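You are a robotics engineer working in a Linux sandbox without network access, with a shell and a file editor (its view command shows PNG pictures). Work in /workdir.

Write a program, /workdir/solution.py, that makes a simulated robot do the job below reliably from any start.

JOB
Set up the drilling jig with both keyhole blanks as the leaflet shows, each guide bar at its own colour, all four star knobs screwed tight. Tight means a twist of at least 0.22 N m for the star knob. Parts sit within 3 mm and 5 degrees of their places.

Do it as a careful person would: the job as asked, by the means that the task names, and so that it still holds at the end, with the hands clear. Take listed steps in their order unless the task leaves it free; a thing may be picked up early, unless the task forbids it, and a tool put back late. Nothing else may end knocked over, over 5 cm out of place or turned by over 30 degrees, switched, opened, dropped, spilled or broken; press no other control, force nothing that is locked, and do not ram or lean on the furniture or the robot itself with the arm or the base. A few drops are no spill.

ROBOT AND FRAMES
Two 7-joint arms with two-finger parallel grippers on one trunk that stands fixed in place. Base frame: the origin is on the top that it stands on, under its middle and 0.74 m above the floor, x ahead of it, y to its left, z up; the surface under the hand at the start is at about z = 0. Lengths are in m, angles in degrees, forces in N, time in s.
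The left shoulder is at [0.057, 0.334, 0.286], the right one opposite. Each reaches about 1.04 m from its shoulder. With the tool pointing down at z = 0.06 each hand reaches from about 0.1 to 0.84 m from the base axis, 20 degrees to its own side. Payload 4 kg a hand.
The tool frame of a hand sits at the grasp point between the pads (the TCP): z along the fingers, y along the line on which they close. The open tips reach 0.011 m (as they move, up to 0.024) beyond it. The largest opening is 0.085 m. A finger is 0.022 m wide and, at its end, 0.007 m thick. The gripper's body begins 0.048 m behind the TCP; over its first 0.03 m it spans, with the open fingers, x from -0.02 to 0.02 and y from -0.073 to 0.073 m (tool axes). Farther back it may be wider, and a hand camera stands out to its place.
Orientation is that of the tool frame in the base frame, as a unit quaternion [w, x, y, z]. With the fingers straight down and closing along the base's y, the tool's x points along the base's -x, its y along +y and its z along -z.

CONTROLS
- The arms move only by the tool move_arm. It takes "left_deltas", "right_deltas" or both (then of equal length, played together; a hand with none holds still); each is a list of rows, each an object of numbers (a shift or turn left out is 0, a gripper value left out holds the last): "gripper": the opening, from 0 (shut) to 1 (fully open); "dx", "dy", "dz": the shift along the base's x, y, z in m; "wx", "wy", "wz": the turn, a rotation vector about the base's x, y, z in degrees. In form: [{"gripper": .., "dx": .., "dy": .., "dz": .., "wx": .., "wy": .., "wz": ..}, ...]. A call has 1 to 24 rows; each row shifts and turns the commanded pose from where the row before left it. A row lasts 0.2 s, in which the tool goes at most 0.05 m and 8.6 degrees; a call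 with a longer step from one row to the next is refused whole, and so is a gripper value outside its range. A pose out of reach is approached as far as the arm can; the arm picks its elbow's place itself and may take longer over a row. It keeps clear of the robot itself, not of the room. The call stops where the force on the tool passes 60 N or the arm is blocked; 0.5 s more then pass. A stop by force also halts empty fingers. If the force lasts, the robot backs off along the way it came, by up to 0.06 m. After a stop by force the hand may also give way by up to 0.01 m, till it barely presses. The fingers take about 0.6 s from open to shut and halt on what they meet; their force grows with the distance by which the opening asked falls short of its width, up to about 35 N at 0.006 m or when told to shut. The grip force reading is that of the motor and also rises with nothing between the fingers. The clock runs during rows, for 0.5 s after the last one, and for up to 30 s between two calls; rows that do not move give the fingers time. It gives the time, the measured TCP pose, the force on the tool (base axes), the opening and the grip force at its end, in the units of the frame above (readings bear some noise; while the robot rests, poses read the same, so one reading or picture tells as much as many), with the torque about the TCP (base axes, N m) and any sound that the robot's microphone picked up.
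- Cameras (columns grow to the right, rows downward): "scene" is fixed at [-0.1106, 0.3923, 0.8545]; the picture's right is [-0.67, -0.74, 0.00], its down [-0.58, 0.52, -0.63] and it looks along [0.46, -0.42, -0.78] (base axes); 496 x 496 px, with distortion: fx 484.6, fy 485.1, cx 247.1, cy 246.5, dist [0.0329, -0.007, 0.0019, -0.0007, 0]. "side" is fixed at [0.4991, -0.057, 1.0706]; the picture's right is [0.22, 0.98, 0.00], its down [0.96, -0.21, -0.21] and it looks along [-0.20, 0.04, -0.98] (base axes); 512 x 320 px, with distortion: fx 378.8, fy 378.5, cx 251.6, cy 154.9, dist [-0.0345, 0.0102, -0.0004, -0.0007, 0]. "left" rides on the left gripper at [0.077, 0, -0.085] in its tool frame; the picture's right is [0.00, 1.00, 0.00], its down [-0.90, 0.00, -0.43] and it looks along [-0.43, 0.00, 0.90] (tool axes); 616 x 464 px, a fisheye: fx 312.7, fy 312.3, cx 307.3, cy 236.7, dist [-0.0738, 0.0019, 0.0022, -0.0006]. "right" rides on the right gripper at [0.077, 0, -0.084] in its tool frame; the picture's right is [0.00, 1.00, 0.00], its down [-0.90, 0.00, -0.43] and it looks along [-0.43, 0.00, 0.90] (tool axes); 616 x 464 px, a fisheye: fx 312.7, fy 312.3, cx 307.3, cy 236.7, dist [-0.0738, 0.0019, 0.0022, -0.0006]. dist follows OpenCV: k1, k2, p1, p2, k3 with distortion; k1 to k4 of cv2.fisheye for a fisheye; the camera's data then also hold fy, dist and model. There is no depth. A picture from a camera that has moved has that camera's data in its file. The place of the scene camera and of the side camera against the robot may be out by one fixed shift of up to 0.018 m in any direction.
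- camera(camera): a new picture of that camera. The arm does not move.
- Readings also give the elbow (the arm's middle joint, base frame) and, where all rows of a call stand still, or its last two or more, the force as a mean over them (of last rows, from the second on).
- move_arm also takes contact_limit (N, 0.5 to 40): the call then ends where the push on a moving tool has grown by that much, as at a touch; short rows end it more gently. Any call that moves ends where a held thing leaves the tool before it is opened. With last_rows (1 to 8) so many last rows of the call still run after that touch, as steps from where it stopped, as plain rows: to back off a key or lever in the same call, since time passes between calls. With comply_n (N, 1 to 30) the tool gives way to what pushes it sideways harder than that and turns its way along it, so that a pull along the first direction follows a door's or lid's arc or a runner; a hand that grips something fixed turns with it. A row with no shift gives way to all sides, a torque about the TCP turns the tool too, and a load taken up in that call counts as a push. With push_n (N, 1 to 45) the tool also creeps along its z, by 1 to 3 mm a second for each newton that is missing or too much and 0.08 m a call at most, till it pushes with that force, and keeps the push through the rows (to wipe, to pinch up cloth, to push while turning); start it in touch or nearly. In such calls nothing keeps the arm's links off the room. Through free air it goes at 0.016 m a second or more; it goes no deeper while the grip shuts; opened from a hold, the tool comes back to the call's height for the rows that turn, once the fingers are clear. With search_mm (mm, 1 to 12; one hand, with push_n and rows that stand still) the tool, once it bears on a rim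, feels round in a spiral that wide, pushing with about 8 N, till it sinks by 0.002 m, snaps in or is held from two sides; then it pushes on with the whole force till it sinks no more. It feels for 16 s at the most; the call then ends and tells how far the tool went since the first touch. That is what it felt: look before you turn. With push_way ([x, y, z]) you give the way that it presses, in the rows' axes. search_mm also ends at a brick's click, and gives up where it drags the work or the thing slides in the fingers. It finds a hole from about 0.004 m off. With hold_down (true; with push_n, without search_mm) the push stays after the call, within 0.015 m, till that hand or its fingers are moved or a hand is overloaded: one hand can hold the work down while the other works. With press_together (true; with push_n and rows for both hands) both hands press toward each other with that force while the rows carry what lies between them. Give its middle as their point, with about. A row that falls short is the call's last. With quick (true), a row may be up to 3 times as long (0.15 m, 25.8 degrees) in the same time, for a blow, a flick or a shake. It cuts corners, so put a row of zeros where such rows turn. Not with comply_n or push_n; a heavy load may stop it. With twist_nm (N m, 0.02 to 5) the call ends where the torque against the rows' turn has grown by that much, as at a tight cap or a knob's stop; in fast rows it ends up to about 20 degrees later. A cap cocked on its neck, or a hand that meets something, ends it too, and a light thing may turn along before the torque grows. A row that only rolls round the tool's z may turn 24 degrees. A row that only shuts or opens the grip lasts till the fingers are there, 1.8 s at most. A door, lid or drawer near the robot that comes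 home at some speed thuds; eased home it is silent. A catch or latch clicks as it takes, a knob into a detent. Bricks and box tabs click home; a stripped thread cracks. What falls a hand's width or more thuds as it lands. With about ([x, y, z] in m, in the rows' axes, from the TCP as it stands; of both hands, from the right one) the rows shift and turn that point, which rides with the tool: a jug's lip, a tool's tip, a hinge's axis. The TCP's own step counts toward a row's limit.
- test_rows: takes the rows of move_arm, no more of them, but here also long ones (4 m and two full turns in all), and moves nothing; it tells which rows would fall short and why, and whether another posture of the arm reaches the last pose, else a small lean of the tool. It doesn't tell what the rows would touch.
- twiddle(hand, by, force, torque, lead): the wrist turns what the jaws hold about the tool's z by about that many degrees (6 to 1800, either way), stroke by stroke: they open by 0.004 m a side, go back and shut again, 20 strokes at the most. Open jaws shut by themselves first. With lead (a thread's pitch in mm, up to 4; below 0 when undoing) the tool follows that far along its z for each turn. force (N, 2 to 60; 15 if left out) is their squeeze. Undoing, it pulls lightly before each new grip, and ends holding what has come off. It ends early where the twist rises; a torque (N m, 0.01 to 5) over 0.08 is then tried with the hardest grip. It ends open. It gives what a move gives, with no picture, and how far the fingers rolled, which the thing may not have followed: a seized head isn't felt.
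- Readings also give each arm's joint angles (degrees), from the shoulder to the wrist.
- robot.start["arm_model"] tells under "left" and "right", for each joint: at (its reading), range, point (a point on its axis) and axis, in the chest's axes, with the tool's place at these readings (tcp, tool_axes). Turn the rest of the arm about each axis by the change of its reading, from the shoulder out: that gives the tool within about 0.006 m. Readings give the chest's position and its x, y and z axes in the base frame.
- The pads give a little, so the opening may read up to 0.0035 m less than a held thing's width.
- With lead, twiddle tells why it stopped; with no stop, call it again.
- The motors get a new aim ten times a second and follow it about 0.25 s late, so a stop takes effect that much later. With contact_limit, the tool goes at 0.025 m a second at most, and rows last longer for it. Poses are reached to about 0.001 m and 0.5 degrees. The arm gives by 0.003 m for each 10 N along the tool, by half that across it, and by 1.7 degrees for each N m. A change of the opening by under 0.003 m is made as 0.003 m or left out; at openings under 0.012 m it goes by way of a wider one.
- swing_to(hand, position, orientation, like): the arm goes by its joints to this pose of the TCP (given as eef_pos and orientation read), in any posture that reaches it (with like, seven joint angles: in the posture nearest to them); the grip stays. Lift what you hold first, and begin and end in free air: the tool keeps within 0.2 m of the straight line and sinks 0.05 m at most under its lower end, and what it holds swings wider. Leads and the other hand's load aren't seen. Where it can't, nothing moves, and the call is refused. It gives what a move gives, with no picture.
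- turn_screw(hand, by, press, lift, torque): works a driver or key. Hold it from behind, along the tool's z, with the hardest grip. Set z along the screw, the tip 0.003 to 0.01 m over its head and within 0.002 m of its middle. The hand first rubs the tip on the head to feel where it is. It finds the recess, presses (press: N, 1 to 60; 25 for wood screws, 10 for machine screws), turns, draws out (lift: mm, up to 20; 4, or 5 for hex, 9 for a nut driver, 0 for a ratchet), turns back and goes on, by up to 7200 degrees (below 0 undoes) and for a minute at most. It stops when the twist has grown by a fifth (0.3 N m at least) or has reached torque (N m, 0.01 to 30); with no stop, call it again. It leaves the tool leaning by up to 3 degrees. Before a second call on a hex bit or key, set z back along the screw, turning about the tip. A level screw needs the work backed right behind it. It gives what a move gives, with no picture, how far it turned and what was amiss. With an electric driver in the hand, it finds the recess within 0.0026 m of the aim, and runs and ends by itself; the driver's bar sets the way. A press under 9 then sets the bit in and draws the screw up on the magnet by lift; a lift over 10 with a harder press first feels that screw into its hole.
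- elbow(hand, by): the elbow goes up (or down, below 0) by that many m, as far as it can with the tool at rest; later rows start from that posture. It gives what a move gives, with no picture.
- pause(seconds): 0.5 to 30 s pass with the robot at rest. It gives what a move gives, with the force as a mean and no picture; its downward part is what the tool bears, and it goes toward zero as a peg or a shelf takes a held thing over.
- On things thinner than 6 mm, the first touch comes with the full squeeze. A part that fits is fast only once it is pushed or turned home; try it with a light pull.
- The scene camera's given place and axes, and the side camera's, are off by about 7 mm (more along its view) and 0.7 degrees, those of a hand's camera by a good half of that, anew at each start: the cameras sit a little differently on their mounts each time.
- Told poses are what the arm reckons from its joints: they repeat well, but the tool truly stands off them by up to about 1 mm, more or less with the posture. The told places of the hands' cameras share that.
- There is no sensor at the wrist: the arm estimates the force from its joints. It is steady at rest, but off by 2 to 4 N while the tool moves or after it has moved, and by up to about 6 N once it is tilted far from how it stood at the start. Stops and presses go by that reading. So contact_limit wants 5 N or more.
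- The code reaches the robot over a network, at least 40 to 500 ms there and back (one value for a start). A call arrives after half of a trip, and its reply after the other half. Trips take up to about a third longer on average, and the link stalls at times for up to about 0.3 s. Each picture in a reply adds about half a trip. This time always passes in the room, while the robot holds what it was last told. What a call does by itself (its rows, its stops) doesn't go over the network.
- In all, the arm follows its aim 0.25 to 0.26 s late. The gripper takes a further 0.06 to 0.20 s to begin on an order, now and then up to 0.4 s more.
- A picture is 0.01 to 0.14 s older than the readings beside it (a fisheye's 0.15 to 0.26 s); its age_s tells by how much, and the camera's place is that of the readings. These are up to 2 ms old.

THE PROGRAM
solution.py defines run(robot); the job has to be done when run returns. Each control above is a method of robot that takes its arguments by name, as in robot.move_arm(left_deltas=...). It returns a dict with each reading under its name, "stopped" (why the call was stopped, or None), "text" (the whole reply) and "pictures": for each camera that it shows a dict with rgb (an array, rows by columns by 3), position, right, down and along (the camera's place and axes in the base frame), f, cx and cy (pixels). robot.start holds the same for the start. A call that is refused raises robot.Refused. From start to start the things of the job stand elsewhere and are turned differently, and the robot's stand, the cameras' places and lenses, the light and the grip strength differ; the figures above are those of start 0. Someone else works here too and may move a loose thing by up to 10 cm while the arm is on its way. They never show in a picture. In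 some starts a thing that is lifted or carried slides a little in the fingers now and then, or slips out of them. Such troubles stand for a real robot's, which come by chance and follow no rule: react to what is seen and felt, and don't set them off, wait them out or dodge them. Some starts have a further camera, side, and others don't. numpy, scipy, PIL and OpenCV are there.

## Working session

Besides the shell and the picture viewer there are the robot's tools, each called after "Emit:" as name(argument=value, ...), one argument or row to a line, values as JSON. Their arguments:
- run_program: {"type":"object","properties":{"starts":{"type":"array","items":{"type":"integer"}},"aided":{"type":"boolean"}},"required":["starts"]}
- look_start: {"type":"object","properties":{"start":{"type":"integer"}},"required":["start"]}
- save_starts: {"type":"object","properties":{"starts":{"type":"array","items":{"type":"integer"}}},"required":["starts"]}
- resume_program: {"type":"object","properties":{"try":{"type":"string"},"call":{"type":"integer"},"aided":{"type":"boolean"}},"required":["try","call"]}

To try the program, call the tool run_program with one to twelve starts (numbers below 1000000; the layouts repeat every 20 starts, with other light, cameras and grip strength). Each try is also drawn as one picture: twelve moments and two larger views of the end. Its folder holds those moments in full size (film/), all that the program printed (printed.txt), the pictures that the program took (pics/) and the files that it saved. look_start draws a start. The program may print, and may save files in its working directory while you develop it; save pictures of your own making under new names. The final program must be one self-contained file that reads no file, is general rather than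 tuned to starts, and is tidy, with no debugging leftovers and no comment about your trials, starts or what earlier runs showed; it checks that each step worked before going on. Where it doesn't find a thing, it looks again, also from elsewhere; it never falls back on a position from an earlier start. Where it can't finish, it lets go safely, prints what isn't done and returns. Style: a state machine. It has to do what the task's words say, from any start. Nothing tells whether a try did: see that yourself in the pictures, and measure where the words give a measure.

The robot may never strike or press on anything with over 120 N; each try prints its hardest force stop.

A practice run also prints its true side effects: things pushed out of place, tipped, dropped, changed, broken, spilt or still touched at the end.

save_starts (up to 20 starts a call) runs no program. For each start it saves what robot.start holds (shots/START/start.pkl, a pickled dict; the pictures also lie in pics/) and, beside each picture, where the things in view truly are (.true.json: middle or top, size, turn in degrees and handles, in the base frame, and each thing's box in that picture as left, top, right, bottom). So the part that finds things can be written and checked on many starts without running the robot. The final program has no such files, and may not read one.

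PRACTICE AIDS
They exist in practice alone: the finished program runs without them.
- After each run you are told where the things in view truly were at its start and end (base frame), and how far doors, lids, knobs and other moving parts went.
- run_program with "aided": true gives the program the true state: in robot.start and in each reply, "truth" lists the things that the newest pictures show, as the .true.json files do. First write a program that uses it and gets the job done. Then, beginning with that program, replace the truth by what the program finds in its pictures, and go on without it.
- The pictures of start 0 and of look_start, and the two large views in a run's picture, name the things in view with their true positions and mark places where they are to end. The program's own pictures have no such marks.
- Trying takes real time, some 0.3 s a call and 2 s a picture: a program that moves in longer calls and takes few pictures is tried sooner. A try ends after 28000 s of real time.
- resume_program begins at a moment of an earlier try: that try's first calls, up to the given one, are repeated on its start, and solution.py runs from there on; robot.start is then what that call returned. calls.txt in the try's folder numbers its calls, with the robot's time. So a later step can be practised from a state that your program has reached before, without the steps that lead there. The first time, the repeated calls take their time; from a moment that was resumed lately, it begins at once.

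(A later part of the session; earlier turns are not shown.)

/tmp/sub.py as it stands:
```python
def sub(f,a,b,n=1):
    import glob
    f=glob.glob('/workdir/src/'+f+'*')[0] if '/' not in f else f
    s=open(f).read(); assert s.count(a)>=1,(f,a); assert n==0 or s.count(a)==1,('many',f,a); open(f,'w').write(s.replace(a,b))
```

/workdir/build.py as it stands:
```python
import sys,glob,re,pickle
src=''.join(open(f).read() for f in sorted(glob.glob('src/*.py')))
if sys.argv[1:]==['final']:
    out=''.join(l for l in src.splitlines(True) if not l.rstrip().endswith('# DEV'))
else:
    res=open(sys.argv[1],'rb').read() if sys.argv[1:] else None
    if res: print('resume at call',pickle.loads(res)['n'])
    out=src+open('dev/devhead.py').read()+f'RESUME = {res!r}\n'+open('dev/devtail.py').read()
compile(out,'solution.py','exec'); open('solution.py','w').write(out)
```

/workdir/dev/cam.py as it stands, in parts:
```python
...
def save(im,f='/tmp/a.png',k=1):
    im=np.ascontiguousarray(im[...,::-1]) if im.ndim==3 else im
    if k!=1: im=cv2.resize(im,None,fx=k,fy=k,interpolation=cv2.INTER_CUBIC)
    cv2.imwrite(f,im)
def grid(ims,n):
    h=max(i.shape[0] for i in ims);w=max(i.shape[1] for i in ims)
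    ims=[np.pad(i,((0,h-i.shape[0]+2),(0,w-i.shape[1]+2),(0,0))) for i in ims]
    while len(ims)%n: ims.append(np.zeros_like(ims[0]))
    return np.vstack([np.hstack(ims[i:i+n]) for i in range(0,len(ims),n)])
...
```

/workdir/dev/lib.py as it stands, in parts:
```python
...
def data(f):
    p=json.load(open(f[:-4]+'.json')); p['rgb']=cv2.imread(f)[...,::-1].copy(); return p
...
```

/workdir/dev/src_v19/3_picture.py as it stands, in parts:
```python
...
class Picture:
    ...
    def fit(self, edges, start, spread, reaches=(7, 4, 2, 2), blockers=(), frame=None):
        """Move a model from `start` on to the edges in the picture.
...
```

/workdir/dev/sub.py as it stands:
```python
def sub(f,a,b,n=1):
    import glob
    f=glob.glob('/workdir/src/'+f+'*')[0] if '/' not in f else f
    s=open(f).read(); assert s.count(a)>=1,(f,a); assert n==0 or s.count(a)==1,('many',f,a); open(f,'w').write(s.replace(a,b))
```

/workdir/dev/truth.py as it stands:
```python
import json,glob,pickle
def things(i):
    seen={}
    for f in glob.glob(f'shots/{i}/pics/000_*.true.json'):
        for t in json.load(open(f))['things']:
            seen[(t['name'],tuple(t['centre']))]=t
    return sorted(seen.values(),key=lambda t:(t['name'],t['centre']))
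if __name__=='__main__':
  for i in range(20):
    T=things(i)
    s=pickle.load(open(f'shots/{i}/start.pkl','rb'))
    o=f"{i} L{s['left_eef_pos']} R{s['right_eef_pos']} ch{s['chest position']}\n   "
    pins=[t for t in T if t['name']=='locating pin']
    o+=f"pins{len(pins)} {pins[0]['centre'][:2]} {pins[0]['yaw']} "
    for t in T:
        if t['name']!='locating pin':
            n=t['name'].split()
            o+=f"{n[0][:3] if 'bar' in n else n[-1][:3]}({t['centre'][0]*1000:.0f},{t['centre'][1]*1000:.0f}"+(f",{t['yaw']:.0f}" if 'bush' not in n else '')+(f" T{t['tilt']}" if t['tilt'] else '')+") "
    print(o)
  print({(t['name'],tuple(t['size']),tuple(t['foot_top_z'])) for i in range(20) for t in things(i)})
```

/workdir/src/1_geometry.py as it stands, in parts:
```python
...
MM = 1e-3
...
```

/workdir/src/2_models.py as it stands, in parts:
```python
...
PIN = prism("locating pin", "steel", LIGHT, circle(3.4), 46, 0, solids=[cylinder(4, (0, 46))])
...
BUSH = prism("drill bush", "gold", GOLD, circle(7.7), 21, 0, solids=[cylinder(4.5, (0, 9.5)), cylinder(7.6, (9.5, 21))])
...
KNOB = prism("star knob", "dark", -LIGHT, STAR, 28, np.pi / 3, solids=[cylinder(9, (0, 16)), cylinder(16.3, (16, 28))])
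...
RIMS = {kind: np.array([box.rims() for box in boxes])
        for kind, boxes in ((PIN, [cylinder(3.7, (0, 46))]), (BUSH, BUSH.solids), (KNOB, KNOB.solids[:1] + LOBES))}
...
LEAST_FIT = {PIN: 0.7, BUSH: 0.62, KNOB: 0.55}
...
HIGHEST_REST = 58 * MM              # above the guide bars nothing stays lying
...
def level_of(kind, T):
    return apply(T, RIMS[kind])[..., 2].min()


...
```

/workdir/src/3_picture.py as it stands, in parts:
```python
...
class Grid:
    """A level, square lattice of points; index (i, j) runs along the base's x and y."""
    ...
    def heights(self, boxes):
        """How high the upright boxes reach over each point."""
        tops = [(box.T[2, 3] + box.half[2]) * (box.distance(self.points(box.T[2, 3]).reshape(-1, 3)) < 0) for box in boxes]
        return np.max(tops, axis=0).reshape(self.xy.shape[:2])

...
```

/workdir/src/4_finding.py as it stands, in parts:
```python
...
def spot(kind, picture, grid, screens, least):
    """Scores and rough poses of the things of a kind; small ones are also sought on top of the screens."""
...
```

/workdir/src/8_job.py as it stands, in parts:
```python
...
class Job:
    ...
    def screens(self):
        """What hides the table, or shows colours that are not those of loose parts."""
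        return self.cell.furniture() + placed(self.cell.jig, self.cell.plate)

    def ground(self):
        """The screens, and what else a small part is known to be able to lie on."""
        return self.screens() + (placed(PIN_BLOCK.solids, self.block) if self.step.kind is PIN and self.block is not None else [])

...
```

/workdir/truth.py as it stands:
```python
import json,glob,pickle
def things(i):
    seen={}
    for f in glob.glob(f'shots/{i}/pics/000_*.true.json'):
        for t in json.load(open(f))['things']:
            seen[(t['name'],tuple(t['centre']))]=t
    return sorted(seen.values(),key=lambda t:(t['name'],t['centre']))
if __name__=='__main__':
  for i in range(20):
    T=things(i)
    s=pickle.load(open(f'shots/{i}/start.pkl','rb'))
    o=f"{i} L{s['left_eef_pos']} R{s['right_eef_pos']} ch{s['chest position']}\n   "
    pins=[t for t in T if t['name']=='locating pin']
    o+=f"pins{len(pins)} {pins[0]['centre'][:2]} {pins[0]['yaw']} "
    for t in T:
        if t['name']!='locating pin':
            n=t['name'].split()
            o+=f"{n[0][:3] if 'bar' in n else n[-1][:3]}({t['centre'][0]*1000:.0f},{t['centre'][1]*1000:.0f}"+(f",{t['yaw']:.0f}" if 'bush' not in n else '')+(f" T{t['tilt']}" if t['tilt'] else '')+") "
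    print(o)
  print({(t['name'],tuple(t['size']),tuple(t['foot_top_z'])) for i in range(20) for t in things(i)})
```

```bash
cd /workdir && cat > /tmp/ed.py <<'E'
import sys; sys.path.insert(0,'dev')
from sub import sub
sub('2','LEAST_FIT = {PIN: 0.7, BUSH: 0.62, KNOB: 0.55}','LEAST_FIT = {PIN: 0.7, BUSH: 0.76, KNOB: 0.55}')
sub('4','''def spot(kind, picture, grid, screens, least):
    """Scores and rough poses of the things of a kind; small ones are also sought on top of the screens."""''','''def spot(kind, picture, grid, screens, least, aloft):
    """Scores and rough poses of the things of a kind; with `aloft`, small ones are also sought on top of the screens."""''')
sub('4','''        z = z + np.minimum(grid.heights(screens), HIGHEST_REST)
''','''        z = z + np.minimum(grid.heights(screens), HIGHEST_REST) * aloft
''')
sub('4','def examine(kind, picture, place, screens, within=0.15):','def examine(kind, picture, place, screens, within, aloft=False):')
sub('4','LEAST_PATCH.get(kind, 0.55))[:8]]','LEAST_PATCH.get(kind, 0.55), aloft)[:8]]')
sub('4','''        if fit.score > LEAST_FIT.get(kind, 0.6) and (small or fit.count > 0.25 * len(kind.edges.points)):
''','''        if fit.score > least_fit(kind, fit.pose) and (small or fit.count > 0.25 * len(kind.edges.points)):
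''')
sub('4','''def examine(''','''def least_fit(kind, T):
    """The score that a find must reach; on top of other things, much looks a little like a small part."""
    return max(LEAST_FIT[kind], 0.68 * (level_of(kind, T) > 2 * MM)) if kind in RIMS else 0.6


def examine(''')
sub('8','''        hits = [(score, T) for picture in self.album
                for score, T in spot(kind, picture, Grid(picture.eye, 0.3, (1.5 if kind is PIN else 2.5) * MM), self.screens(), 0.45)
''','''        pitch = (1.5 if kind is PIN else 2.5) * MM
        hits = [(score, T) for picture in self.album
                for score, T in spot(kind, picture, Grid(picture.eye, 0.3, pitch), self.screens(), 0.45, self.mishap)
''')
sub('8','self.ground() if sought is PIN else self.screens())','self.ground() if sought is PIN else self.screens(), 0.15, self.mishap)')
sub('8','if fit.score < LEAST_FIT[kind] - 0.06:','if fit.score < least_fit(kind, fit.pose) - 0.06:')
E
python3 /tmp/ed.py && python3 build.py && cat dev/lib.py | head -40; time python3 dev/dry.py 0 7
```

```text
import sys,time,glob,json,pickle,os;sys.path.insert(0,'dev')
from cam import save,grid as tile
import truth
def start(i): return pickle.load(open(f'shots/{i}/start.pkl','rb'))
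exec(''.join(open(f).read() for f in sorted(glob.glob('src/*.py'))))
exec(open('dev/devhead.py').read())
np.set_printoptions(suppress=True,precision=3,linewidth=170)
def data(f):
    p=json.load(open(f[:-4]+'.json')); p['rgb']=cv2.imread(f)[...,::-1].copy(); return p
def clsim(p):
    c=p.classes(); im=np.zeros(p.image.shape,np.float32)+60
    for k,col in dict(paper=(255,255,255),wood=(160,110,60),red=(255,0,0),blue=(0,60,255),gold=(255,255,0)).items():
        im=im*(1-c[k][...,None])+c[k][...,None]*np.array(col)
    return im.astype(np.uint8)
def album(run):
    cal=pickle.load(open(f'runs/{run}/cal.pkl','rb')); out=[]
    for f in sorted(glob.glob(f'runs/{run}/pics/*_*t.png')):
        if '/000_' in f: continue
        n='left' if 'left' in f else 'right'; d=data(f); p=Picture(d,cal['mount'][n],cal['grey'][n])
        tool=p.told@inverse(pose(CAMERA_AT,np.array([[0,1,0],[-.9026,0,-.4305],[-.4305,0,.9026]]).T))
        p.hand=placed(finger_boxes(0.085)+[PALM],tool); p.file=f; out.append(p)
    return cal['plate'],out
CAM_IN_TOOL=pose(CAMERA_AT,np.array([[0,1,0],[-.9026,0,-.4305],[-.4305,0,.9026]]).T)
def tool_of(p): return p.told@inverse(CAM_IN_TOOL)
def pic(run,name,opening=0.085):
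    cal=pickle.load(open(f'runs/{run}/cal.pkl','rb')); f=glob.glob(f'runs/{run}/pics/{name}*.png')[0]
    n='left' if 'left' in f else 'right'; p=Picture(data(f),cal['mount'][n],cal['grey'][n]); p.file=f
    p.hand=placed(finger_boxes(opening)+[PALM],tool_of(p)); p.plate=cal['arms'][n]['plate']; return p
def crop(p,P,half,k,*pts,gain=1.0):
    c=p.project(np.asarray(P,float)); o=np.round(c-half)
    u=(np.arange(2*half*k)+0.5)/k-0.5; px=o+np.stack(np.meshgrid(u,u),-1)
    im=cv2.remap(data(p.file)['rgb'],px[...,0].astype(np.float32),px[...,1].astype(np.float32),cv2.INTER_CUBIC)
    im=np.clip(im*gain,0,255).astype(np.uint8)
    for q,col in zip(pts,[(0,255,0),(255,255,0),(0,255,255),(255,0,255)]*3):
        for a in ((p.project(q)-o+0.5)*k-0.5): cv2.circle(im,tuple(np.round(a).astype(int)),1,col,-1)
    return im
def ring(T,r,x,y,z): return apply(T,np.c_[circle(r,x,y),np.full(24,z)]*MM)
0 37s calls 319
7 32s calls 296 6strip NO PLAN; 15bush NO PLAN;
real	1m10.958s
user	1m4.214s
sys	0m0.396s
```

Emit:
run_program(
  starts=[21,22,23,27],
)

```text
start 21: the program ran to its end; ended at 1984 s after 653 calls; force stops 0; side effects: none; picture: runs/021_start21/film.png
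truly, at the start (base frame, m): locating pin middle [0.412, 0.161, 0.028], turned -90.0 degrees; locating pin middle [0.412, 0.125, 0.028], turned -90.0 degrees; locating pin middle [0.412, 0.089, 0.028], turned -90.0 degrees; locating pin middle [0.448, 0.161, 0.028], turned -90.0 degrees; locating pin middle [0.448, 0.125, 0.028], turned -90.0 degrees; locating pin middle [0.448, 0.089, 0.028], turned -90.0 degrees; backing strip middle [0.167, -0.192, 0.005], turned -87.0 degrees; keyhole blank middle [0.25, 0.233, 0.023], turned -90.0 degrees; blue guide bar middle [0.29, -0.184, 0.014], turned -83.0 degrees; drill bush middle [0.374, 0.081, 0.011], turned 103.0 degrees; drill bush middle [0.132, -0.003, 0.011], turned -56.0 degrees; backing strip middle [0.226, -0.225, 0.005], turned -87.0 degrees; keyhole blank middle [0.25, 0.357, 0.023], turned 90.0 degrees; red guide bar middle [0.346, -0.213, 0.014], turned -89.0 degrees; drill bush middle [0.38, 0.131, 0.011], turned 118.0 degrees; drill bush middle [0.416, 0.32, 0.011], turned 169.0 degrees
truly, at the end (base frame, m): locating pin middle [0.336, -0.017, 0.028], turned -121.0 degrees; locating pin middle [0.336, 0.04, 0.028], turned -104.0 degrees; locating pin middle [0.336, 0.098, 0.028], turned -104.0 degrees; locating pin middle [0.194, -0.005, 0.028], turned -165.0 degrees; locating pin middle [0.192, 0.04, 0.028], turned -135.0 degrees; locating pin middle [0.194, 0.085, 0.028], turned -104.0 degrees; backing strip middle [0.312, 0.04, 0.023], turned -90.0 degrees; keyhole blank middle [0.265, 0.041, 0.033], turned -90.0 degrees; blue guide bar middle [0.217, 0.039, 0.042], turned -90.0 degrees; drill bush middle [0.312, -0.005, 0.058], turned 104.0 degrees; drill bush middle [0.216, 0.076, 0.058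], turned -53.0 degrees; backing strip middle [0.217, 0.041, 0.023], turned -90.0 degrees; keyhole blank middle [0.266, 0.041, 0.042], turned -90.0 degrees; red guide bar middle [0.311, 0.04, 0.042], turned -90.0 degrees; drill bush middle [0.311, 0.086, 0.058], turned 113.0 degrees; drill bush middle [0.217, 0.002, 0.058], turned 92.0 degrees
left 0 cpu 272

start 22: the program ran to its end; ended at 2004 s after 690 calls; force stops 0; side effects: none; picture: runs/021_start22/film.png
truly, at the start (base frame, m): locating pin middle [0.462, 0.211, 0.028], turned -90.0 degrees; locating pin middle [0.462, 0.175, 0.028], turned -90.0 degrees; locating pin middle [0.462, 0.139, 0.028], turned -90.0 degrees; locating pin middle [0.498, 0.211, 0.028], turned -90.0 degrees; locating pin middle [0.498, 0.175, 0.028], turned -90.0 degrees; locating pin middle [0.498, 0.139, 0.028], turned -90.0 degrees; backing strip middle [0.242, -0.192, 0.005], turned 78.0 degrees; keyhole blank middle [0.3, 0.283, 0.023], turned -90.0 degrees; blue guide bar middle [0.326, -0.197, 0.014], turned -78.0 degrees; drill bush middle [0.261, -0.055, 0.011], turned -104.0 degrees; drill bush middle [0.371, -0.036, 0.011], turned -130.0 degrees; backing strip middle [0.075, -0.17, 0.005], turned 132.0 degrees; keyhole blank middle [0.3, 0.407, 0.023], turned 90.0 degrees; red guide bar middle [0.399, -0.158, 0.014], turned -84.0 degrees; drill bush middle [0.171, -0.04, 0.011], turned 67.0 degrees; drill bush middle [0.436, 0.333, 0.011], turned -113.0 degrees
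truly, at the end (base frame, m): locating pin middle [0.386, 0.032, 0.028], turned -118.0 degrees; locating pin middle [0.386, 0.09, 0.028], turned -104.0 degrees; locating pin middle [0.386, 0.147, 0.028], turned -30.0 degrees; locating pin middle [0.244, 0.045, 0.028], turned -135.0 degrees; locating pin middle [0.242, 0.09, 0.028], turned -119.0 degrees; locating pin middle [0.244, 0.134, 0.028], turned -117.0 degrees; backing strip middle [0.362, 0.09, 0.023], turned 90.0 degrees; keyhole blank middle [0.316, 0.089, 0.033], turned -90.0 degrees; blue guide bar middle [0.268, 0.091, 0.042], turned -90.0 degrees; drill bush middle [0.362, 0.135, 0.058], turned -74.0 degrees; drill bush middle [0.267, 0.128, 0.058], turned -131.0 degrees; backing strip middle [0.268, 0.09, 0.023], turned 90.0 degrees; keyhole blank middle [0.317, 0.089, 0.042], turned -89.0 degrees; red guide bar middle [0.361, 0.09, 0.042], turned -90.0 degrees; drill bush middle [0.362, 0.044, 0.058], turned 93.0 degrees; drill bush middle [0.268, 0.053, 0.058], turned -176.0 degrees
left 0 cpu 247

start 23: the program ran to its end; ended at 1014 s after 582 calls; force stops 0; side effects: none; picture: runs/021_start23/film.png
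truly, at the start (base frame, m): locating pin middle [0.462, 0.211, 0.028], turned -90.0 degrees; locating pin middle [0.462, 0.175, 0.028], turned -90.0 degrees; locating pin middle [0.462, 0.139, 0.028], turned -90.0 degrees; locating pin middle [0.498, 0.211, 0.028], turned -90.0 degrees; locating pin middle [0.498, 0.175, 0.028], turned -90.0 degrees; locating pin middle [0.498, 0.139, 0.028], turned -90.0 degrees; backing strip middle [0.149, -0.174, 0.005], turned -101.0 degrees; keyhole blank middle [0.3, 0.283, 0.023], turned -90.0 degrees; blue guide bar middle [0.337, -0.148, 0.014], turned -92.0 degrees; drill bush middle [0.439, 0.111, 0.008], turned 91.0 degrees; drill bush middle [0.504, -0.15, 0.011], turned 16.0 degrees; backing strip middle [0.23, -0.176, 0.005], turned -96.0 degrees; keyhole blank middle [0.3, 0.407, 0.023], turned 90.0 degrees; red guide bar middle [0.397, -0.163, 0.014], turned -92.0 degrees; drill bush middle [0.44, -0.055, 0.011], turned -69.0 degrees; drill bush middle [0.439, -0.134, 0.011], turned 101.0 degrees
truly, at the end (base frame, m): locating pin middle [0.386, 0.034, 0.028], turned -117.0 degrees; locating pin middle [0.386, 0.09, 0.028], turned -95.0 degrees; locating pin middle [0.386, 0.147, 0.028], turned -30.0 degrees; locating pin middle [0.243, 0.044, 0.028], turned -135.0 degrees; locating pin middle [0.242, 0.09, 0.028], turned -119.0 degrees; locating pin middle [0.244, 0.135, 0.028], turned -120.0 degrees; backing strip middle [0.268, 0.089, 0.023], turned -90.0 degrees; keyhole blank middle [0.316, 0.09, 0.033], turned -90.0 degrees; blue guide bar middle [0.337, -0.148, 0.014], turned -92.0 degrees; drill bush middle [0.501, 0.085, 0.008], turned -109.0 degrees; drill bush middle [0.504, -0.15, 0.011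], turned 16.0 degrees; backing strip middle [0.362, 0.09, 0.023], turned -90.0 degrees; keyhole blank middle [0.32, 0.082, 0.05], turned -97.0 degrees; red guide bar middle [0.397, -0.163, 0.014], turned -92.0 degrees; drill bush middle [0.44, -0.055, 0.011], turned -69.0 degrees; drill bush middle [0.439, -0.134, 0.011], turned 101.0 degrees
left 11 cpu 158

start 27: the program ran to its end; ended at 1950 s after 892 calls; force stops 0; side effects: none; picture: runs/021_start27/film.png
truly, at the start (base frame, m): locating pin middle [0.462, 0.011, 0.028], turned -90.0 degrees; locating pin middle [0.462, -0.025, 0.028], turned -90.0 degrees; locating pin middle [0.462, -0.061, 0.028], turned -90.0 degrees; locating pin middle [0.498, 0.011, 0.028], turned -90.0 degrees; locating pin middle [0.498, -0.025, 0.028], turned -90.0 degrees; locating pin middle [0.498, -0.061, 0.028], turned -90.0 degrees; backing strip middle [0.071, -0.231, 0.005], turned -179.0 degrees; keyhole blank middle [0.3, 0.083, 0.023], turned -90.0 degrees; blue guide bar middle [0.333, -0.345, 0.014], turned -91.0 degrees; drill bush middle [0.409, 0.054, 0.011], turned -124.0 degrees; drill bush middle [0.379, -0.462, 0.011], turned -28.0 degrees; backing strip middle [0.238, -0.384, 0.005], turned -72.0 degrees; keyhole blank middle [0.3, 0.207, 0.023], turned 90.0 degrees; red guide bar middle [0.391, -0.331, 0.014], turned -90.0 degrees; drill bush middle [0.514, -0.252, 0.008], turned -1.0 degrees; drill bush middle [0.177, -0.089, 0.011], turned 72.0 degrees
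truly, at the end (base frame, m): locating pin middle [0.386, -0.166, 0.028], turned -75.0 degrees; locating pin middle [0.386, -0.11, 0.028], turned -90.0 degrees; locating pin middle [0.386, -0.053, 0.028], turned -90.0 degrees; locating pin middle [0.244, -0.155, 0.028], turned -75.0 degrees; locating pin middle [0.243, -0.11, 0.028], turned -75.0 degrees; backing strip middle [0.267, -0.111, 0.023], turned 90.0 degrees; keyhole blank middle [0.315, -0.109, 0.033], turned -90.0 degrees; blue guide bar middle [0.267, -0.11, 0.043], turned -90.0 degrees; drill bush middle [0.362, -0.156, 0.058], turned -140.0 degrees; drill bush middle [0.267, -0.072, 0.058], turned 37.0 degrees; backing strip middle [0.362, -0.11, 0.023], turned -90.0 degrees; keyhole blank middle [0.316, -0.109, 0.042], turned -90.0 degrees; red guide bar middle [0.362, -0.11, 0.043], turned -90.0 degrees; drill bush middle [0.514, -0.252, 0.008], turned -1.0 degrees; drill bush middle [0.362, -0.065, 0.058], turned 92.0 degrees; star knob middle [0.458, 0.061, 0.015], turned 118.0 degrees
left 5 cpu 610
```

```bash
cd /workdir && for s in 21 22 23 27; do echo "--- $s"; dev/nv 021_start$s 900; done
```

```text
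--- 21
6 backing strip call 224|   held [0.4 0.3 0.2][-0.1 -0.6 0.3] 0.69 0.63 0.66 91|
7 backing strip call 249|   held [0.3 0.7 1.5][-0.1 0.1 0.1] 0.63 0.54 0.55 90|
8 keyhole blank call 273|   held [0.5 0.1 1.1][-0.2 -0.1 0.3] 0.87 0.61 0.80 71|
9 keyhole blank call 303|   held [-0.5 0.1 -0.0][-0.0 -0.5 -0.4] 0.88 0.67 0.80 67|
10 red guide bar call 327|   held [-0.4 0.5 0.7][-0.1 -0.4 0.0] 0.77 0.49 0.51 94|
11 blue guide bar call 352|   held [-0.1 0.5 1.1][-0.1 -0.6 -0.0] 0.59 0.54 0.55 108|
--- 22
6 backing strip call 219|   held [1.3 1.2 1.5][-0.2 -3.9 -0.0] 0.83 0.58 0.80 128|
7 backing strip call 243|   held [0.3 1.0 0.4][-0.2 -0.5 0.3] 0.66 0.59 0.60 91|
8 keyhole blank call 275|   held [0.6 0.5 0.1][-0.2 -0.1 0.6] 0.84 0.62 0.81 67|
9 keyhole blank call 305|   held [2.3 -0.2 -0.3][0.1 -0.2 0.4] 0.84 0.83 0.68 88|
10 red guide bar call 336|   held [-0.2 0.6 -0.1][-0.1 -0.2 -0.2] 0.78 0.74 0.66 166|
11 blue guide bar call 359|   held [-0.0 1.0 0.9][-0.2 -0.4 0.1] 0.80 0.56 0.64 122|
18 star knob call 560|SEAT: the star knob doesn't go home|   recover call 586 at [267.2 171.8 108.2][0.8 0.2 -149.3] open 30.1|SEAT: the star knob doesn't go home|   recover call 598 at [266.9 171.7 108.4][0.9 0.3 -150.0] open 30.1|SEAT: the star knob doesn't go home|   recover call 610 at [267.1 171.9 108.3][0.5 -0.0 -150.5] open 30.1|   studied 3 [477.3 -197.5 14.3] tilt 0 level 0.3 0.96|
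--- 23
6 backing strip call 217|   held [0.5 0.1 1.7][-0.0 -0.6 0.1] 0.78 0.71 0.56 125|
7 backing strip call 243|   held [1.0 0.4 -0.1][-0.1 -0.8 0.0] 0.71 0.56 0.46 123|
8 keyhole blank call 269|   held [-0.0 0.1 -0.1][-0.1 0.1 0.6] 0.88 0.91 0.73 81|
9 keyhole blank call 298|   held [-0.4 -0.4 0.7][0.1 0.1 0.8] 0.88 0.90 0.83 84|SEAT: the keyhole blank has left the fingers|   recover call 325 at [309.3 61.4 77.7][-0.3 -10.1 -4.4] open 0.0|no keyhole blank is known of; looking over the table again|no keyhole blank is known of; looking over the table again|no keyhole blank is known of; looking over the table again|no keyhole blank is known of; looking over the table again|no keyhole blank is known of; looking over the table again|looking from elsewhere: swing_to was refused: it found no way there; nothing moved|looking from elsewhere: swing_to was refused: it found no way there; nothing moved|survey: no hand can look there|Not done: keyhole blank, red guide bar, blue guide bar, drill bush, drill bush, drill bush, drill bush, star knob, star knob, star knob, star knob
--- 27
6 backing strip call 218|MAKE_ROOM: no hand can take the backing strip from where it is|   recover call 257 at [190.2 168.6 281.1][5.8 11.2 -51.2] open 85.1|   held [0.9 0.6 0.7][-0.1 -0.6 -0.3] 0.86 0.81 0.57 114|
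7 backing strip call 287|   held [-0.8 0.2 0.1][-0.1 0.6 -0.5] 0.60 0.55 0.59 88|
8 keyhole blank call 367|   held [0.3 0.5 0.3][-0.2 0.2 -0.7] 0.86 0.59 0.85 87|
9 keyhole blank call 391|   held [-1.3 0.2 0.9][-0.0 -0.4 -0.6] 0.88 0.56 0.78 67|
10 red guide bar call 415|   held [-0.8 0.2 0.4][-0.0 -0.0 -0.2] 0.73 0.44 0.62 142|
11 blue guide bar call 440|   held [-3.4 0.4 0.2][-0.1 -0.8 -0.0] 0.40 0.31 0.35 138|SEAT: the blue guide bar doesn't go home|   recover call 466 at [271.5 -131.6 90.0][0.3 0.1 -89.9] open 24.0|   held [-3.7 0.4 -1.5][-0.1 -1.0 -0.1] 0.24 0.24 0.48 130|SEAT: the blue guide bar doesn't go home|   recover call 478 at [272.1 -132.9 88.1][-0.0 0.4 -89.8] open 24.0|   held [-5.2 0.4 -2.5][-0.0 0.4 0.0] 0.25 0.25 0.40 129|SEAT: the blue guide bar doesn't go home|   recover call 490 at [271.5 -132.8 87.1][0.1 0.1 -89.1] open 24.0|   held [0.1 0.4 -0.4][-0.1 -0.2 -0.2] 0.71 0.39 0.64 138|
14 drill bush call 586|   studied 3 [513.3 -252.8 7.6] tilt 90 level 0.0 0.89|MAKE_ROOM: no hand can take the drill bush from where it is|   recover call 600 at [372.1 -265.8 100.9][-18.9 0.2 178.5] open 85.1|   studied 3 [379.2 -461.3 10.5] tilt 0 level 0.0 1.02|
15 drill bush call 642|   studied 3 [513.9 -251.7 7.6] tilt 90 level 0.0 0.93|MAKE_ROOM: no hand can take the drill bush from where it is|   recover call 678 at [379.5 -237.7 100.9][-16.1 3.9 150.6] open 85.1|   studied 3 [513.9 -251.6 7.6] tilt 90 level 0.0 0.92|MAKE_ROOM: no hand can take the drill bush from where it is|   recover call 693 at [377.5 -243.1 100.9][-16.0 3.5 156.4] open 85.1|   studied 3 [513.9 -251.5 7.6] tilt 90 level 0.0 0.94|MAKE_ROOM: no hand can take the drill bush from where it is|   recover call 708 at [376.4 -245.0 100.5][-16.8 3.2 158.1] open 85.1|   studied 3 [513.8 -251.7 7.6] tilt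 90 level 0.0 0.91|MAKE_ROOM: no hand can take the drill bush from where it is|   recover call 723 at [376.5 -246.3 100.3][-16.5 3.1 159.7] open 85.1|   studied 3 [513.8 -251.6 7.6] tilt 90 level 0.0 0.92|MAKE_ROOM: no hand can take the drill bush from where it is|   recover call 73
```

```bash
cd /workdir && awk '/== 18/,/== 19/' runs/021_start22/notes.txt; echo; awk '/== 9 /,0' runs/021_start23/notes.txt | cut -c1-150 | head -60; echo; awk '/== 11 /,/== 12/' runs/021_start27/notes.txt
```

```text
== 18 star knob call 560
   star knob [478.0 -197.8 0.0][0.0 0.0 50.5] 0.96 1
   plan left cost 1.1 grip [-0.0 0.0 41.8][0.0 -0.0 0.0]
   again [-0.1 -0.3 0.0][0.0 0.0 0.0] 0.98 1
   gripped 30.1 off [0.3 -0.0 0.7][0.2 0.0 -0.1]
   at seat [-0.0 0.5 0.1] 0.99 146 open 30.1 call 578
   down [-0.0 0.0 0.2] [1.2 -0.2 10.1] F [0.7 1.2 0.8]
   searched [0.0 -0.2 -0.2] [1.1 -0.2 10.1] F [ 0.2  1.5 -0.8]
   down [0.0 -0.2 -0.2] [1.1 -0.2 10.1] F [-0.2  1.4 -0.5]
   searched [0.2 -0.3 0.4] [1.1 -0.3 10.1] F [0.3 1.2 0. ]
   down [0.2 -0.3 0.4] [1.1 -0.3 10.1] F [0.1 1.1 0.5]
   searched [0.2 -0.5 0.7] [1.0 -0.3 10.1] F [0.8 1.7 0. ]
   down [0.2 -0.5 0.7] [1.0 -0.3 10.1] F [0.5 1.3 0.5]
SEAT: the star knob doesn't go home
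   recover call 586 at [267.2 171.8 108.2][0.8 0.2 -149.3] open 30.1
   at seat [0.0 0.3 0.0] 0.99 146 open 30.1 call 590
   down [-0.2 0.1 0.2] [0.9 -0.2 10.4] F [ 0.8 -0.3  0.3]
   searched [-0.1 -0.1 -0.4] [0.8 -0.2 10.4] F [-0.4  0.7  0.1]
   down [-0.1 -0.1 -0.4] [0.8 -0.2 10.4] F [-0.4  0.9  0.8]
   searched [0.2 -0.3 -0.6] [0.7 -0.3 10.3] F [1.  0.5 0.1]
   down [0.2 -0.3 -0.6] [0.8 -0.3 10.3] F [0.6 0.4 0.5]
   searched [0.3 -0.6 -0.1] [0.6 -0.3 10.3] F [ 0.3 -0.3  0.6]
   down [0.4 -0.6 -0.1] [0.6 -0.3 10.3] F [ 0.  -0.7  0.8]
SEAT: the star knob doesn't go home
   recover call 598 at [266.9 171.7 108.4][0.9 0.3 -150.0] open 30.1
   at seat [0.1 0.2 0.2] 0.99 146 open 30.1 call 602
   down [-0.1 -0.2 -0.1] [0.8 0.1 10.3] F [0.6 0.2 0. ]
   searched [-0.2 -0.0 -0.4] [0.9 0.2 10.2] F [-0.4 -1.3 -0.5]
   down [-0.2 -0.0 -0.4] [0.9 0.2 10.2] F [-0.3 -0.4  0.6]
   searched [-0.1 -0.0 -0.9] [0.8 0.1 10.2] F [1.  0.4 1.2]
   down [-0.1 -0.0 -0.8] [0.9 0.1 10.2] F [1.4 0.4 1.7]
   searched [0.1 -0.3 -0.5] [0.8 0.1 10.2] F [1.8 1.  1.4]
   down [0.1 -0.3 -0.5] [0.8 0.1 10.2] F [1.6 0.9 1.4]
SEAT: the star knob doesn't go home
   recover call 610 at [267.1 171.9 108.3][0.5 -0.0 -150.5] open 30.1
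   set down [-0.1 0.7 2.9]
   star knob [477.3 -197.5 0.0][0.0 0.0 50.5] 0.99 1
   studied 3 [477.3 -197.5 14.3] tilt 0 level 0.3 0.96
   plan left cost 1.1 grip [-0.0 0.0 41.8][0.0 -0.0 0.0]
   again [0.0 0.0 0.0][0.0 0.0 0.0] 0.94 1
   gripped 30.1 off [-0.1 -0.2 0.4][-0.1 -0.2 0.2]
   at seat [0.0 0.2 0.0] 0.99 146 open 30.1 call 645
   down [-0.1 -0.1 0.2] [0.6 -0.1 7.7] F [-0.2 -1.6  0.8]
   turned [1.9 1.3 7.2] q7 55
   pulled [1.9 1.4 7.2]
   twiddle [1.4 0.6 3.8] 890.0 None
   twiddle [1.1 0.6 2.1] 720.0 None
   twiddle [0.9 -0.0 0.3] 398.0 the twist at the wrist rose to the torque asked for
   felt 1.0 True
== 19 star knob call 656

== 9 keyhole blank call 298
   keyhole blank [300.2 407.0 17.4][0.0 0.0 179.7] 0.98 167
   plan left cost 4.1 grip [-5.9 -27.4 28.8][-0.4 -10.0 -5.0]
   again [-0.0 0.8 -0.4][0.0 -0.0 0.3] 0.95 135
   gripped 36.0 off [-0.1 -0.7 0.3][0.0 0.1 -0.0]
   at seat [-0.4 0.1 0.3] 0.99 179 open 36.0 call 323
   held [-0.4 -0.4 0.7][0.1 0.1 0.8] 0.88 0.90 0.83 84
   down [0.1 -0.1 -0.2] [0.6 -1.2 11.2] F [-0.7 -0.9  9.3]
SEAT: the keyhole blank has left the fingers
   recover call 325 at [309.3 61.4 77.7][-0.3 -10.1 -4.4] open 0.0
no keyhole blank is known of; looking over the table again
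no keyhole blank is known of; looking over the table again
no keyhole blank is known of; looking over the table again
no keyhole blank is known of; looking over the table again
no keyhole blank is known of; looking over the table again
looking from elsewhere: swing_to was refused: it found no way there; nothing moved
looking from elsewhere: swing_to was refused: it found no way there; nothing moved
survey: no hand can look there
Not done: keyhole blank, red guide bar, blue guide bar, drill bush, drill bush, drill bush, drill bush, star knob, star knob, star knob, star knob

== 11 blue guide bar call 440
   blue guide bar [333.6 -344.6 -0.5][-0.0 -0.0 -1.3] 0.88 202
   plan right cost 4.0 grip [-0.0 -22.0 44.7][-0.0 -0.0 -90.0]
   again [0.0 0.2 0.1][0.1 -0.0 0.0] 0.90 202
   gripped 24.0 off [-0.1 0.2 0.2][0.0 0.0 0.0]
   at seat [0.1 0.1 -0.1] 0.98 122 open 24.0 call 458
   held [-3.4 0.4 0.2][-0.1 -0.8 -0.0] 0.40 0.31 0.35 138
   down [-0.5 -0.0 -0.1] [-0.0 -0.0 19.5] F [-1.1 -0.2  2.1]
   searched [0.2 -0.1 -1.1] [1.3 0.8 18.7] F [-3.4  0.2  7.1]
   down [0.1 -0.2 -0.4] [1.8 1.0 18.7] F [-0.6 -0.6  1.5]
   searched [0.1 -0.2 0.1] [3.8 1.0 18.2] F [-1.2  0.1  7.5]
   down [-0.0 -0.2 0.1] [3.4 0.5 18.2] F [-0.6 -1.7  0.1]
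   searched [0.2 -0.1 -0.2] [4.6 0.3 17.5] F [-2.9  1.7  7.4]
   down [0.2 -0.1 -0.2] [4.5 0.2 17.5] F [-2.9 -0.2  4.3]
SEAT: the blue guide bar doesn't go home
   recover call 466 at [271.5 -131.6 90.0][0.3 0.1 -89.9] open 24.0
   at seat [0.2 0.1 -0.2] 1.00 123 open 24.0 call 470
   held [-3.7 0.4 -1.5][-0.1 -1.0 -0.1] 0.24 0.24 0.48 130
   down [0.2 0.1 0.2] [0.4 0.2 17.6] F [-2.2 -1.8  2.8]
   searched [0.3 0.0 0.2] [2.2 0.4 16.9] F [-1.6  1.3  4.8]
   down [0.3 0.0 0.4] [2.2 -0.1 16.9] F [-1.  -0.2  1.7]
   searched [0.1 0.0 0.1] [3.5 0.2 16.5] F [-1.9  1.   7.1]
   down [0.3 0.0 0.2] [3.3 0.1 16.4] F [-1.5 -0.1 -0.3]
   searched [0.2 0.1 -0.1] [5.3 -0.1 15.5] F [-1.5  1.4  6. ]
   down [0.2 0.2 -0.1] [5.1 -1.1 15.6] F [-1.5 -0.3  1.3]
SEAT: the blue guide bar doesn't go home
   recover call 478 at [272.1 -132.9 88.1][-0.0 0.4 -89.8] open 24.0
   at seat [0.0 0.0 -0.0] 0.99 124 open 24.0 call 482
   held [-5.2 0.4 -2.5][-0.0 0.4 0.0] 0.25 0.25 0.40 129
   down [0.1 0.1 -0.1] [0.6 0.3 15.8] F [-1.6 -1.2  1.6]
   searched [0.1 0.0 0.1] [2.2 0.8 15.1] F [-1.6  1.9  5.1]
   down [0.1 0.0 0.1] [1.9 0.5 15.0] F [-1.8 -0.5  0.9]
   searched [0.1 -0.1 0.4] [3.7 0.6 14.9] F [-1.8  0.6  6.3]
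   down [0.1 0.1 0.4] [3.3 0.1 14.9] F [-1.9 -1.6  1. ]
   searched [0.2 -0.1 0.5] [4.5 0.0 14.8] F [-1.3  1.9  5.9]
   down [0.1 0.0 0.6] [4.6 -1.0 14.6] F [-1.2  0.7  2.7]
SEAT: the blue guide bar doesn't go home
   recover call 490 at [271.5 -132.8 87.1][0.1 0.1 -89.1] open 24.0
   set down [0.6 0.8 -3.8]
   blue guide bar [333.1 -421.7 -0.0][0.0 -0.0 -1.1] 0.93 202
   blue guide bar [332.5 -422.0 -0.5][-0.0 -0.0 -1.1] 0.93 202
   plan right cost 2.9 grip [-0.0 -22.0 44.7][-0.0 -0.0 -90.0]
   again [0.5 0.4 0.2][0.0 -0.0 0.0] 0.84 202
   gripped 24.0 off [0.0 -0.3 -0.1][-0.1 0.1 0.2]
   at seat [0.1 0.3 -0.1] 0.98 127 open 24.0 call 519
   held [0.1 0.4 -0.4][-0.1 -0.2 -0.2] 0.71 0.39 0.64 138
   down [0.1 -0.1 -0.1] [0.1 -0.5 -0.0] F [-0.5 -0.3  0.2]
   check [0.2 -0.3 -0.0][0.0 -0.0 0.0] 0.74 152
== 12 drill bush call 525
```

View /workdir/runs/021_start23/film.png

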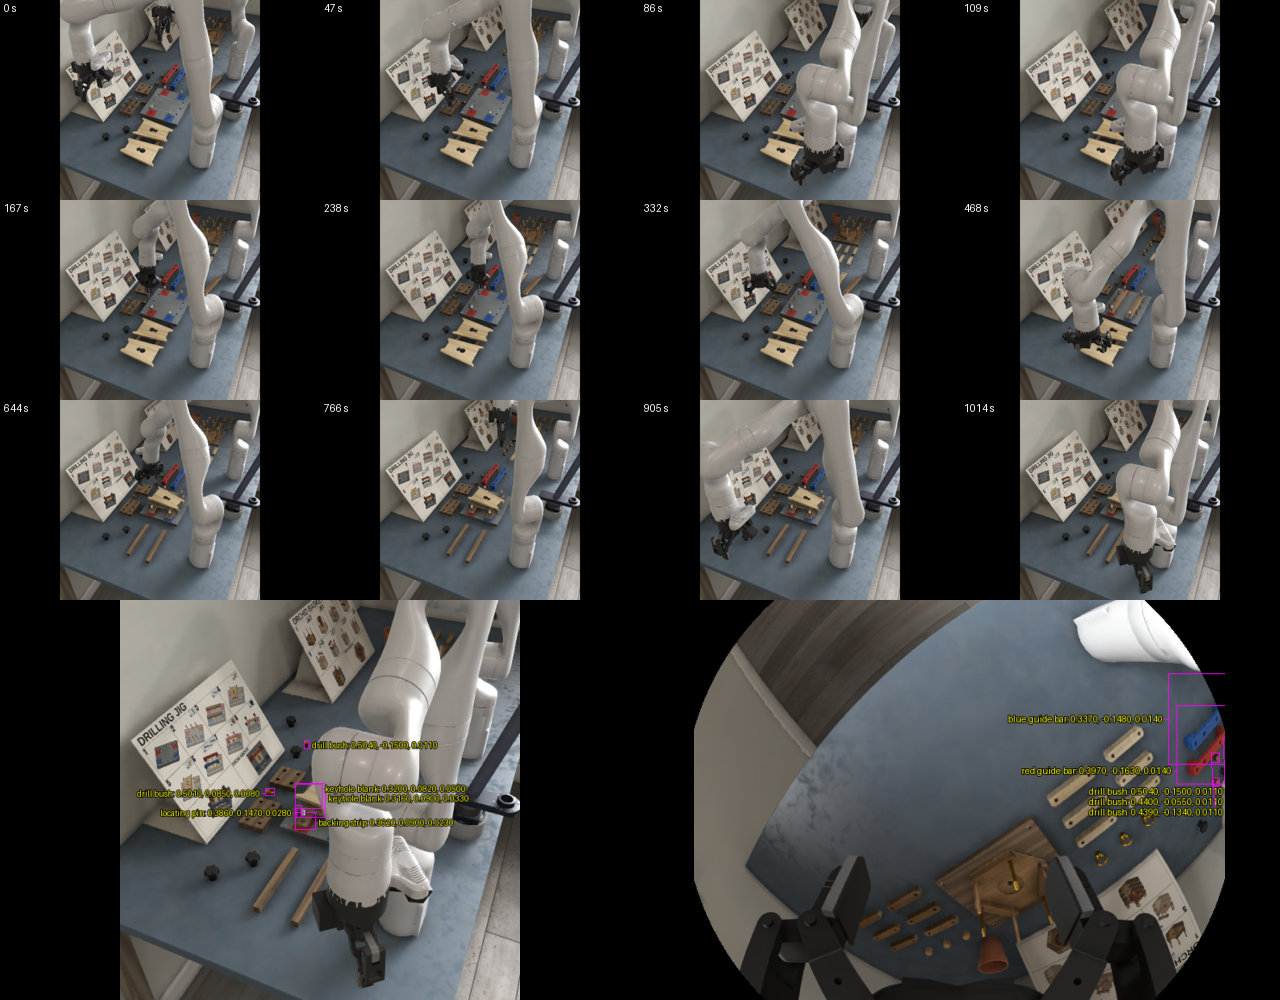

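```bash
cd /workdir && dev/lg 021_start23 312 330 260; ls runs/021_start23/pics | tr '\n' ' ' | cut -c1-1500; echo; ls runs/021_start27/pics | tr '\n' ' ' | cut -c600-2200
```

```text
313 camera left
314 t=539.3 left: 1rows dy=-1.0 dz=-14.9 -> [306.1 433.4 80.9] F [2.3 1.0 2.4] open 0.0446 
315 t=541.3 left: 7rows dz=-34.9 contact_limit: 7 -> [306.0 434.3 45.9] F [0.4 0.3 1.9] open 0.0446 
316 t=542.8 left: 1rows g=0.0 -> [306.7 433.7 46.9] F [0.0 0.9 0.5] open 0.036 
317 t=544.0 left: 3rows dz=30.0 -> [306.0 433.2 76.8] F [1.1 0.2 -0.3] open 0.036 
318 t=545.1 left: 2rows dz=42.6 -> [306.1 433.9 119.8] F [1.3 0.7 1.4] open 0.036 
319 t=548.4 swing_to hand: left position: [0.37 0.266 0.116]  -> [370.1 265.9 116.0] F [1.0 0.3 0.3] open 0.036 
320 t=551.6 swing_to hand: left position: [0.31 0.062 0.119]  -> [309.9 62.0 119.0] F [1.2 0.9 -1.6] open 0.036 
321 t=552.4 left: 1rows dz=-24.5 -> [308.3 61.9 94.1] F [1.4 -1.3 -0.8] open 0.036 
323 camera left
324 t=554.4 left: 1rows dy=0.7 dz=-7.0 wz=0.8 -> [309.9 63.3 87.2] F [0.6 -1.4 1.4] open 0.036 
325 t=556.2 left: 6rows dz=-23.6 contact_limit: 8 -> [309.3 61.4 77.7] F [-0.7 -0.9 9.3] open 0.0 
326 t=558.7 left: 1rows g=0.4823529411764706 -> [309.4 61.6 78.4] F [-1.1 -0.8 -0.3] open 0.0407 
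327 t=561.3 left: 5rows dz=50.0 contact_limit: 30 -> [309.1 62.9 124.1] F [1.2 -1.2 -0.3] open 0.0407 
328 t=564.1 swing_to hand: left position: [0.35 0.134 0.131]  -> [350.2 134.5 130.8] F [1.5 0.8 0.5] open 0.0407 
329 t=564.9 left: 1rows g=1.0 -> [350.5 134.3 130.8] F [1.9 0.1 0.6] open 0.0853 
000_left.json 000_left.png 000_right.json 000_right.png 000_scene.json 000_scene.png 000_side.json 000_side.png 012_left.json 012_left.png 016_left.json 016_left.png 020_left.json 020_left.png 035_right.json 035_right.png 039_right.json 039_right.png 043_right.json 043_right.png 048_right.json 048_right.png 053_right.json 053_right.png 059_right.json 059_right.png 064_right.json 064_right.png 069_right.json 069_right.png 074_right.json 074_right.png 084_left.json 084_left.png 088_left.json 088_left.png 093_left.json 093_left.png 098_left.json 098_left.png 108_left.json 108_left.png 121_left.json 121_left.png 126_left.json 126_left.png 136_left.json 136_left.png 149_left.json 149_left.png 153_left.json 153_left.png 163_left.json 163_left.png 176_left.json 176_left.png 180_left.json 180_left.png 190_left.json 190_left.png 203_left.json 203_left.png 208_left.json 208_left.png 217_left.json 217_left.png 230_left.json 230_left.png 235_left.json 235_left.png 244_left.json 244_left.png 257_left.json 257_left.png 262_left.json 262_left.png 271_left.json 271_left.png 280_left.json 280_left.png 285_left.json 285_left.png 289_left.json 289_left.png 299_left.json 299_left.png 308_left.json 308_left.png 313_left.json 313_left.png 323_right.json 323_right.png 333_right.json 333_right.png 339_right.json 339_right.png 344_right.json 344_right.png 355_left.json 355_left.png 366_left.json 366_left.png 374_left.json 374_left.png 378_left.json 378_left.png 382_left.json 382_left.png 389_left.jso

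121_right.json 121_right.png 125_right.json 125_right.png 135_right.json 135_right.png 149_right.json 149_right.png 153_right.json 153_right.png 163_right.json 163_right.png 176_right.json 176_right.png 181_right.json 181_right.png 190_right.json 190_right.png 203_right.json 203_right.png 208_right.json 208_right.png 217_right.json 217_right.png 230_right.json 230_right.png 235_right.json 235_right.png 244_right.json 244_right.png 264_left.json 264_left.png 272_left.json 272_left.png 276_left.json 276_left.png 285_right.json 285_right.png 289_right.json 289_right.png 295_right.json 295_right.png 301_right.json 301_right.png 311_left.json 311_left.png 321_left.json 321_left.png 327_left.json 327_left.png 332_left.json 332_left.png 336_left.json 336_left.png 341_left.json 341_left.png 345_left.json 345_left.png 353_right.json 353_right.png 365_left.json 365_left.png 390_right.json 390_right.png 395_right.json 395_right.png 406_right.json 406_right.png 412_right.json 412_right.png 418_right.json 418_right.png 422_right.json 422_right.png 431_right.json 431_right.png 438_right.json 438_right.png 443_right.json 443_right.png 447_right.json 447_right.png 457_right.json 457_right.png 463_right.json 463_right.png 469_right.json 469_right.png 473_right.json 473_right.png 483_right.json 483_right.png 489_right.json 489_right.png 494_right.json 494_right.png 498_right.json 498_right.png 508_right.json 508_right.png 521_right.json 521_right.png 534_right.json 534_right.png 554_right.json 554_right.png 558_right.json 558_right.png 562_right.json 562_right.png 573_right.json 573_right.png
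```

```bash
cd /workdir && grep -n "camera" runs/021_start23/log.txt | sed -n '32,38p' | tr '\n' ' '; cat > /tmp/v.py <<'E'
import sys;sys.path.insert(0,'dev')
from lib import *
ims=[data(f'runs/021_start23/pics/{n}.png')['rgb'] for n in ('289_left','299_left','308_left')]+[data(f'runs/021_start27/pics/{n}.png')['rgb'] for n in ('418_right','422_right','431_right')]
save('/tmp/a.png',tile(ims,3)) if False else cv2.imwrite('/tmp/a.png',np.vstack([np.hstack(ims[:3]),np.hstack(ims[3:])])[...,::-1])
E
python3 /tmp/v.py; grep -n "camera" runs/021_start27/log.txt | awk -F'[: ]' '$2>435 && $2<475' | tr '\n' ' '
```

```text
178:210 camera left 189:222 camera left 192:226 camera left 200:235 camera left 207:243 camera left 211:248 camera left 214:252 camera left 376:440 camera right 380:445 camera right 383:449 camera right 391:458 camera right 402:470 camera right 
```

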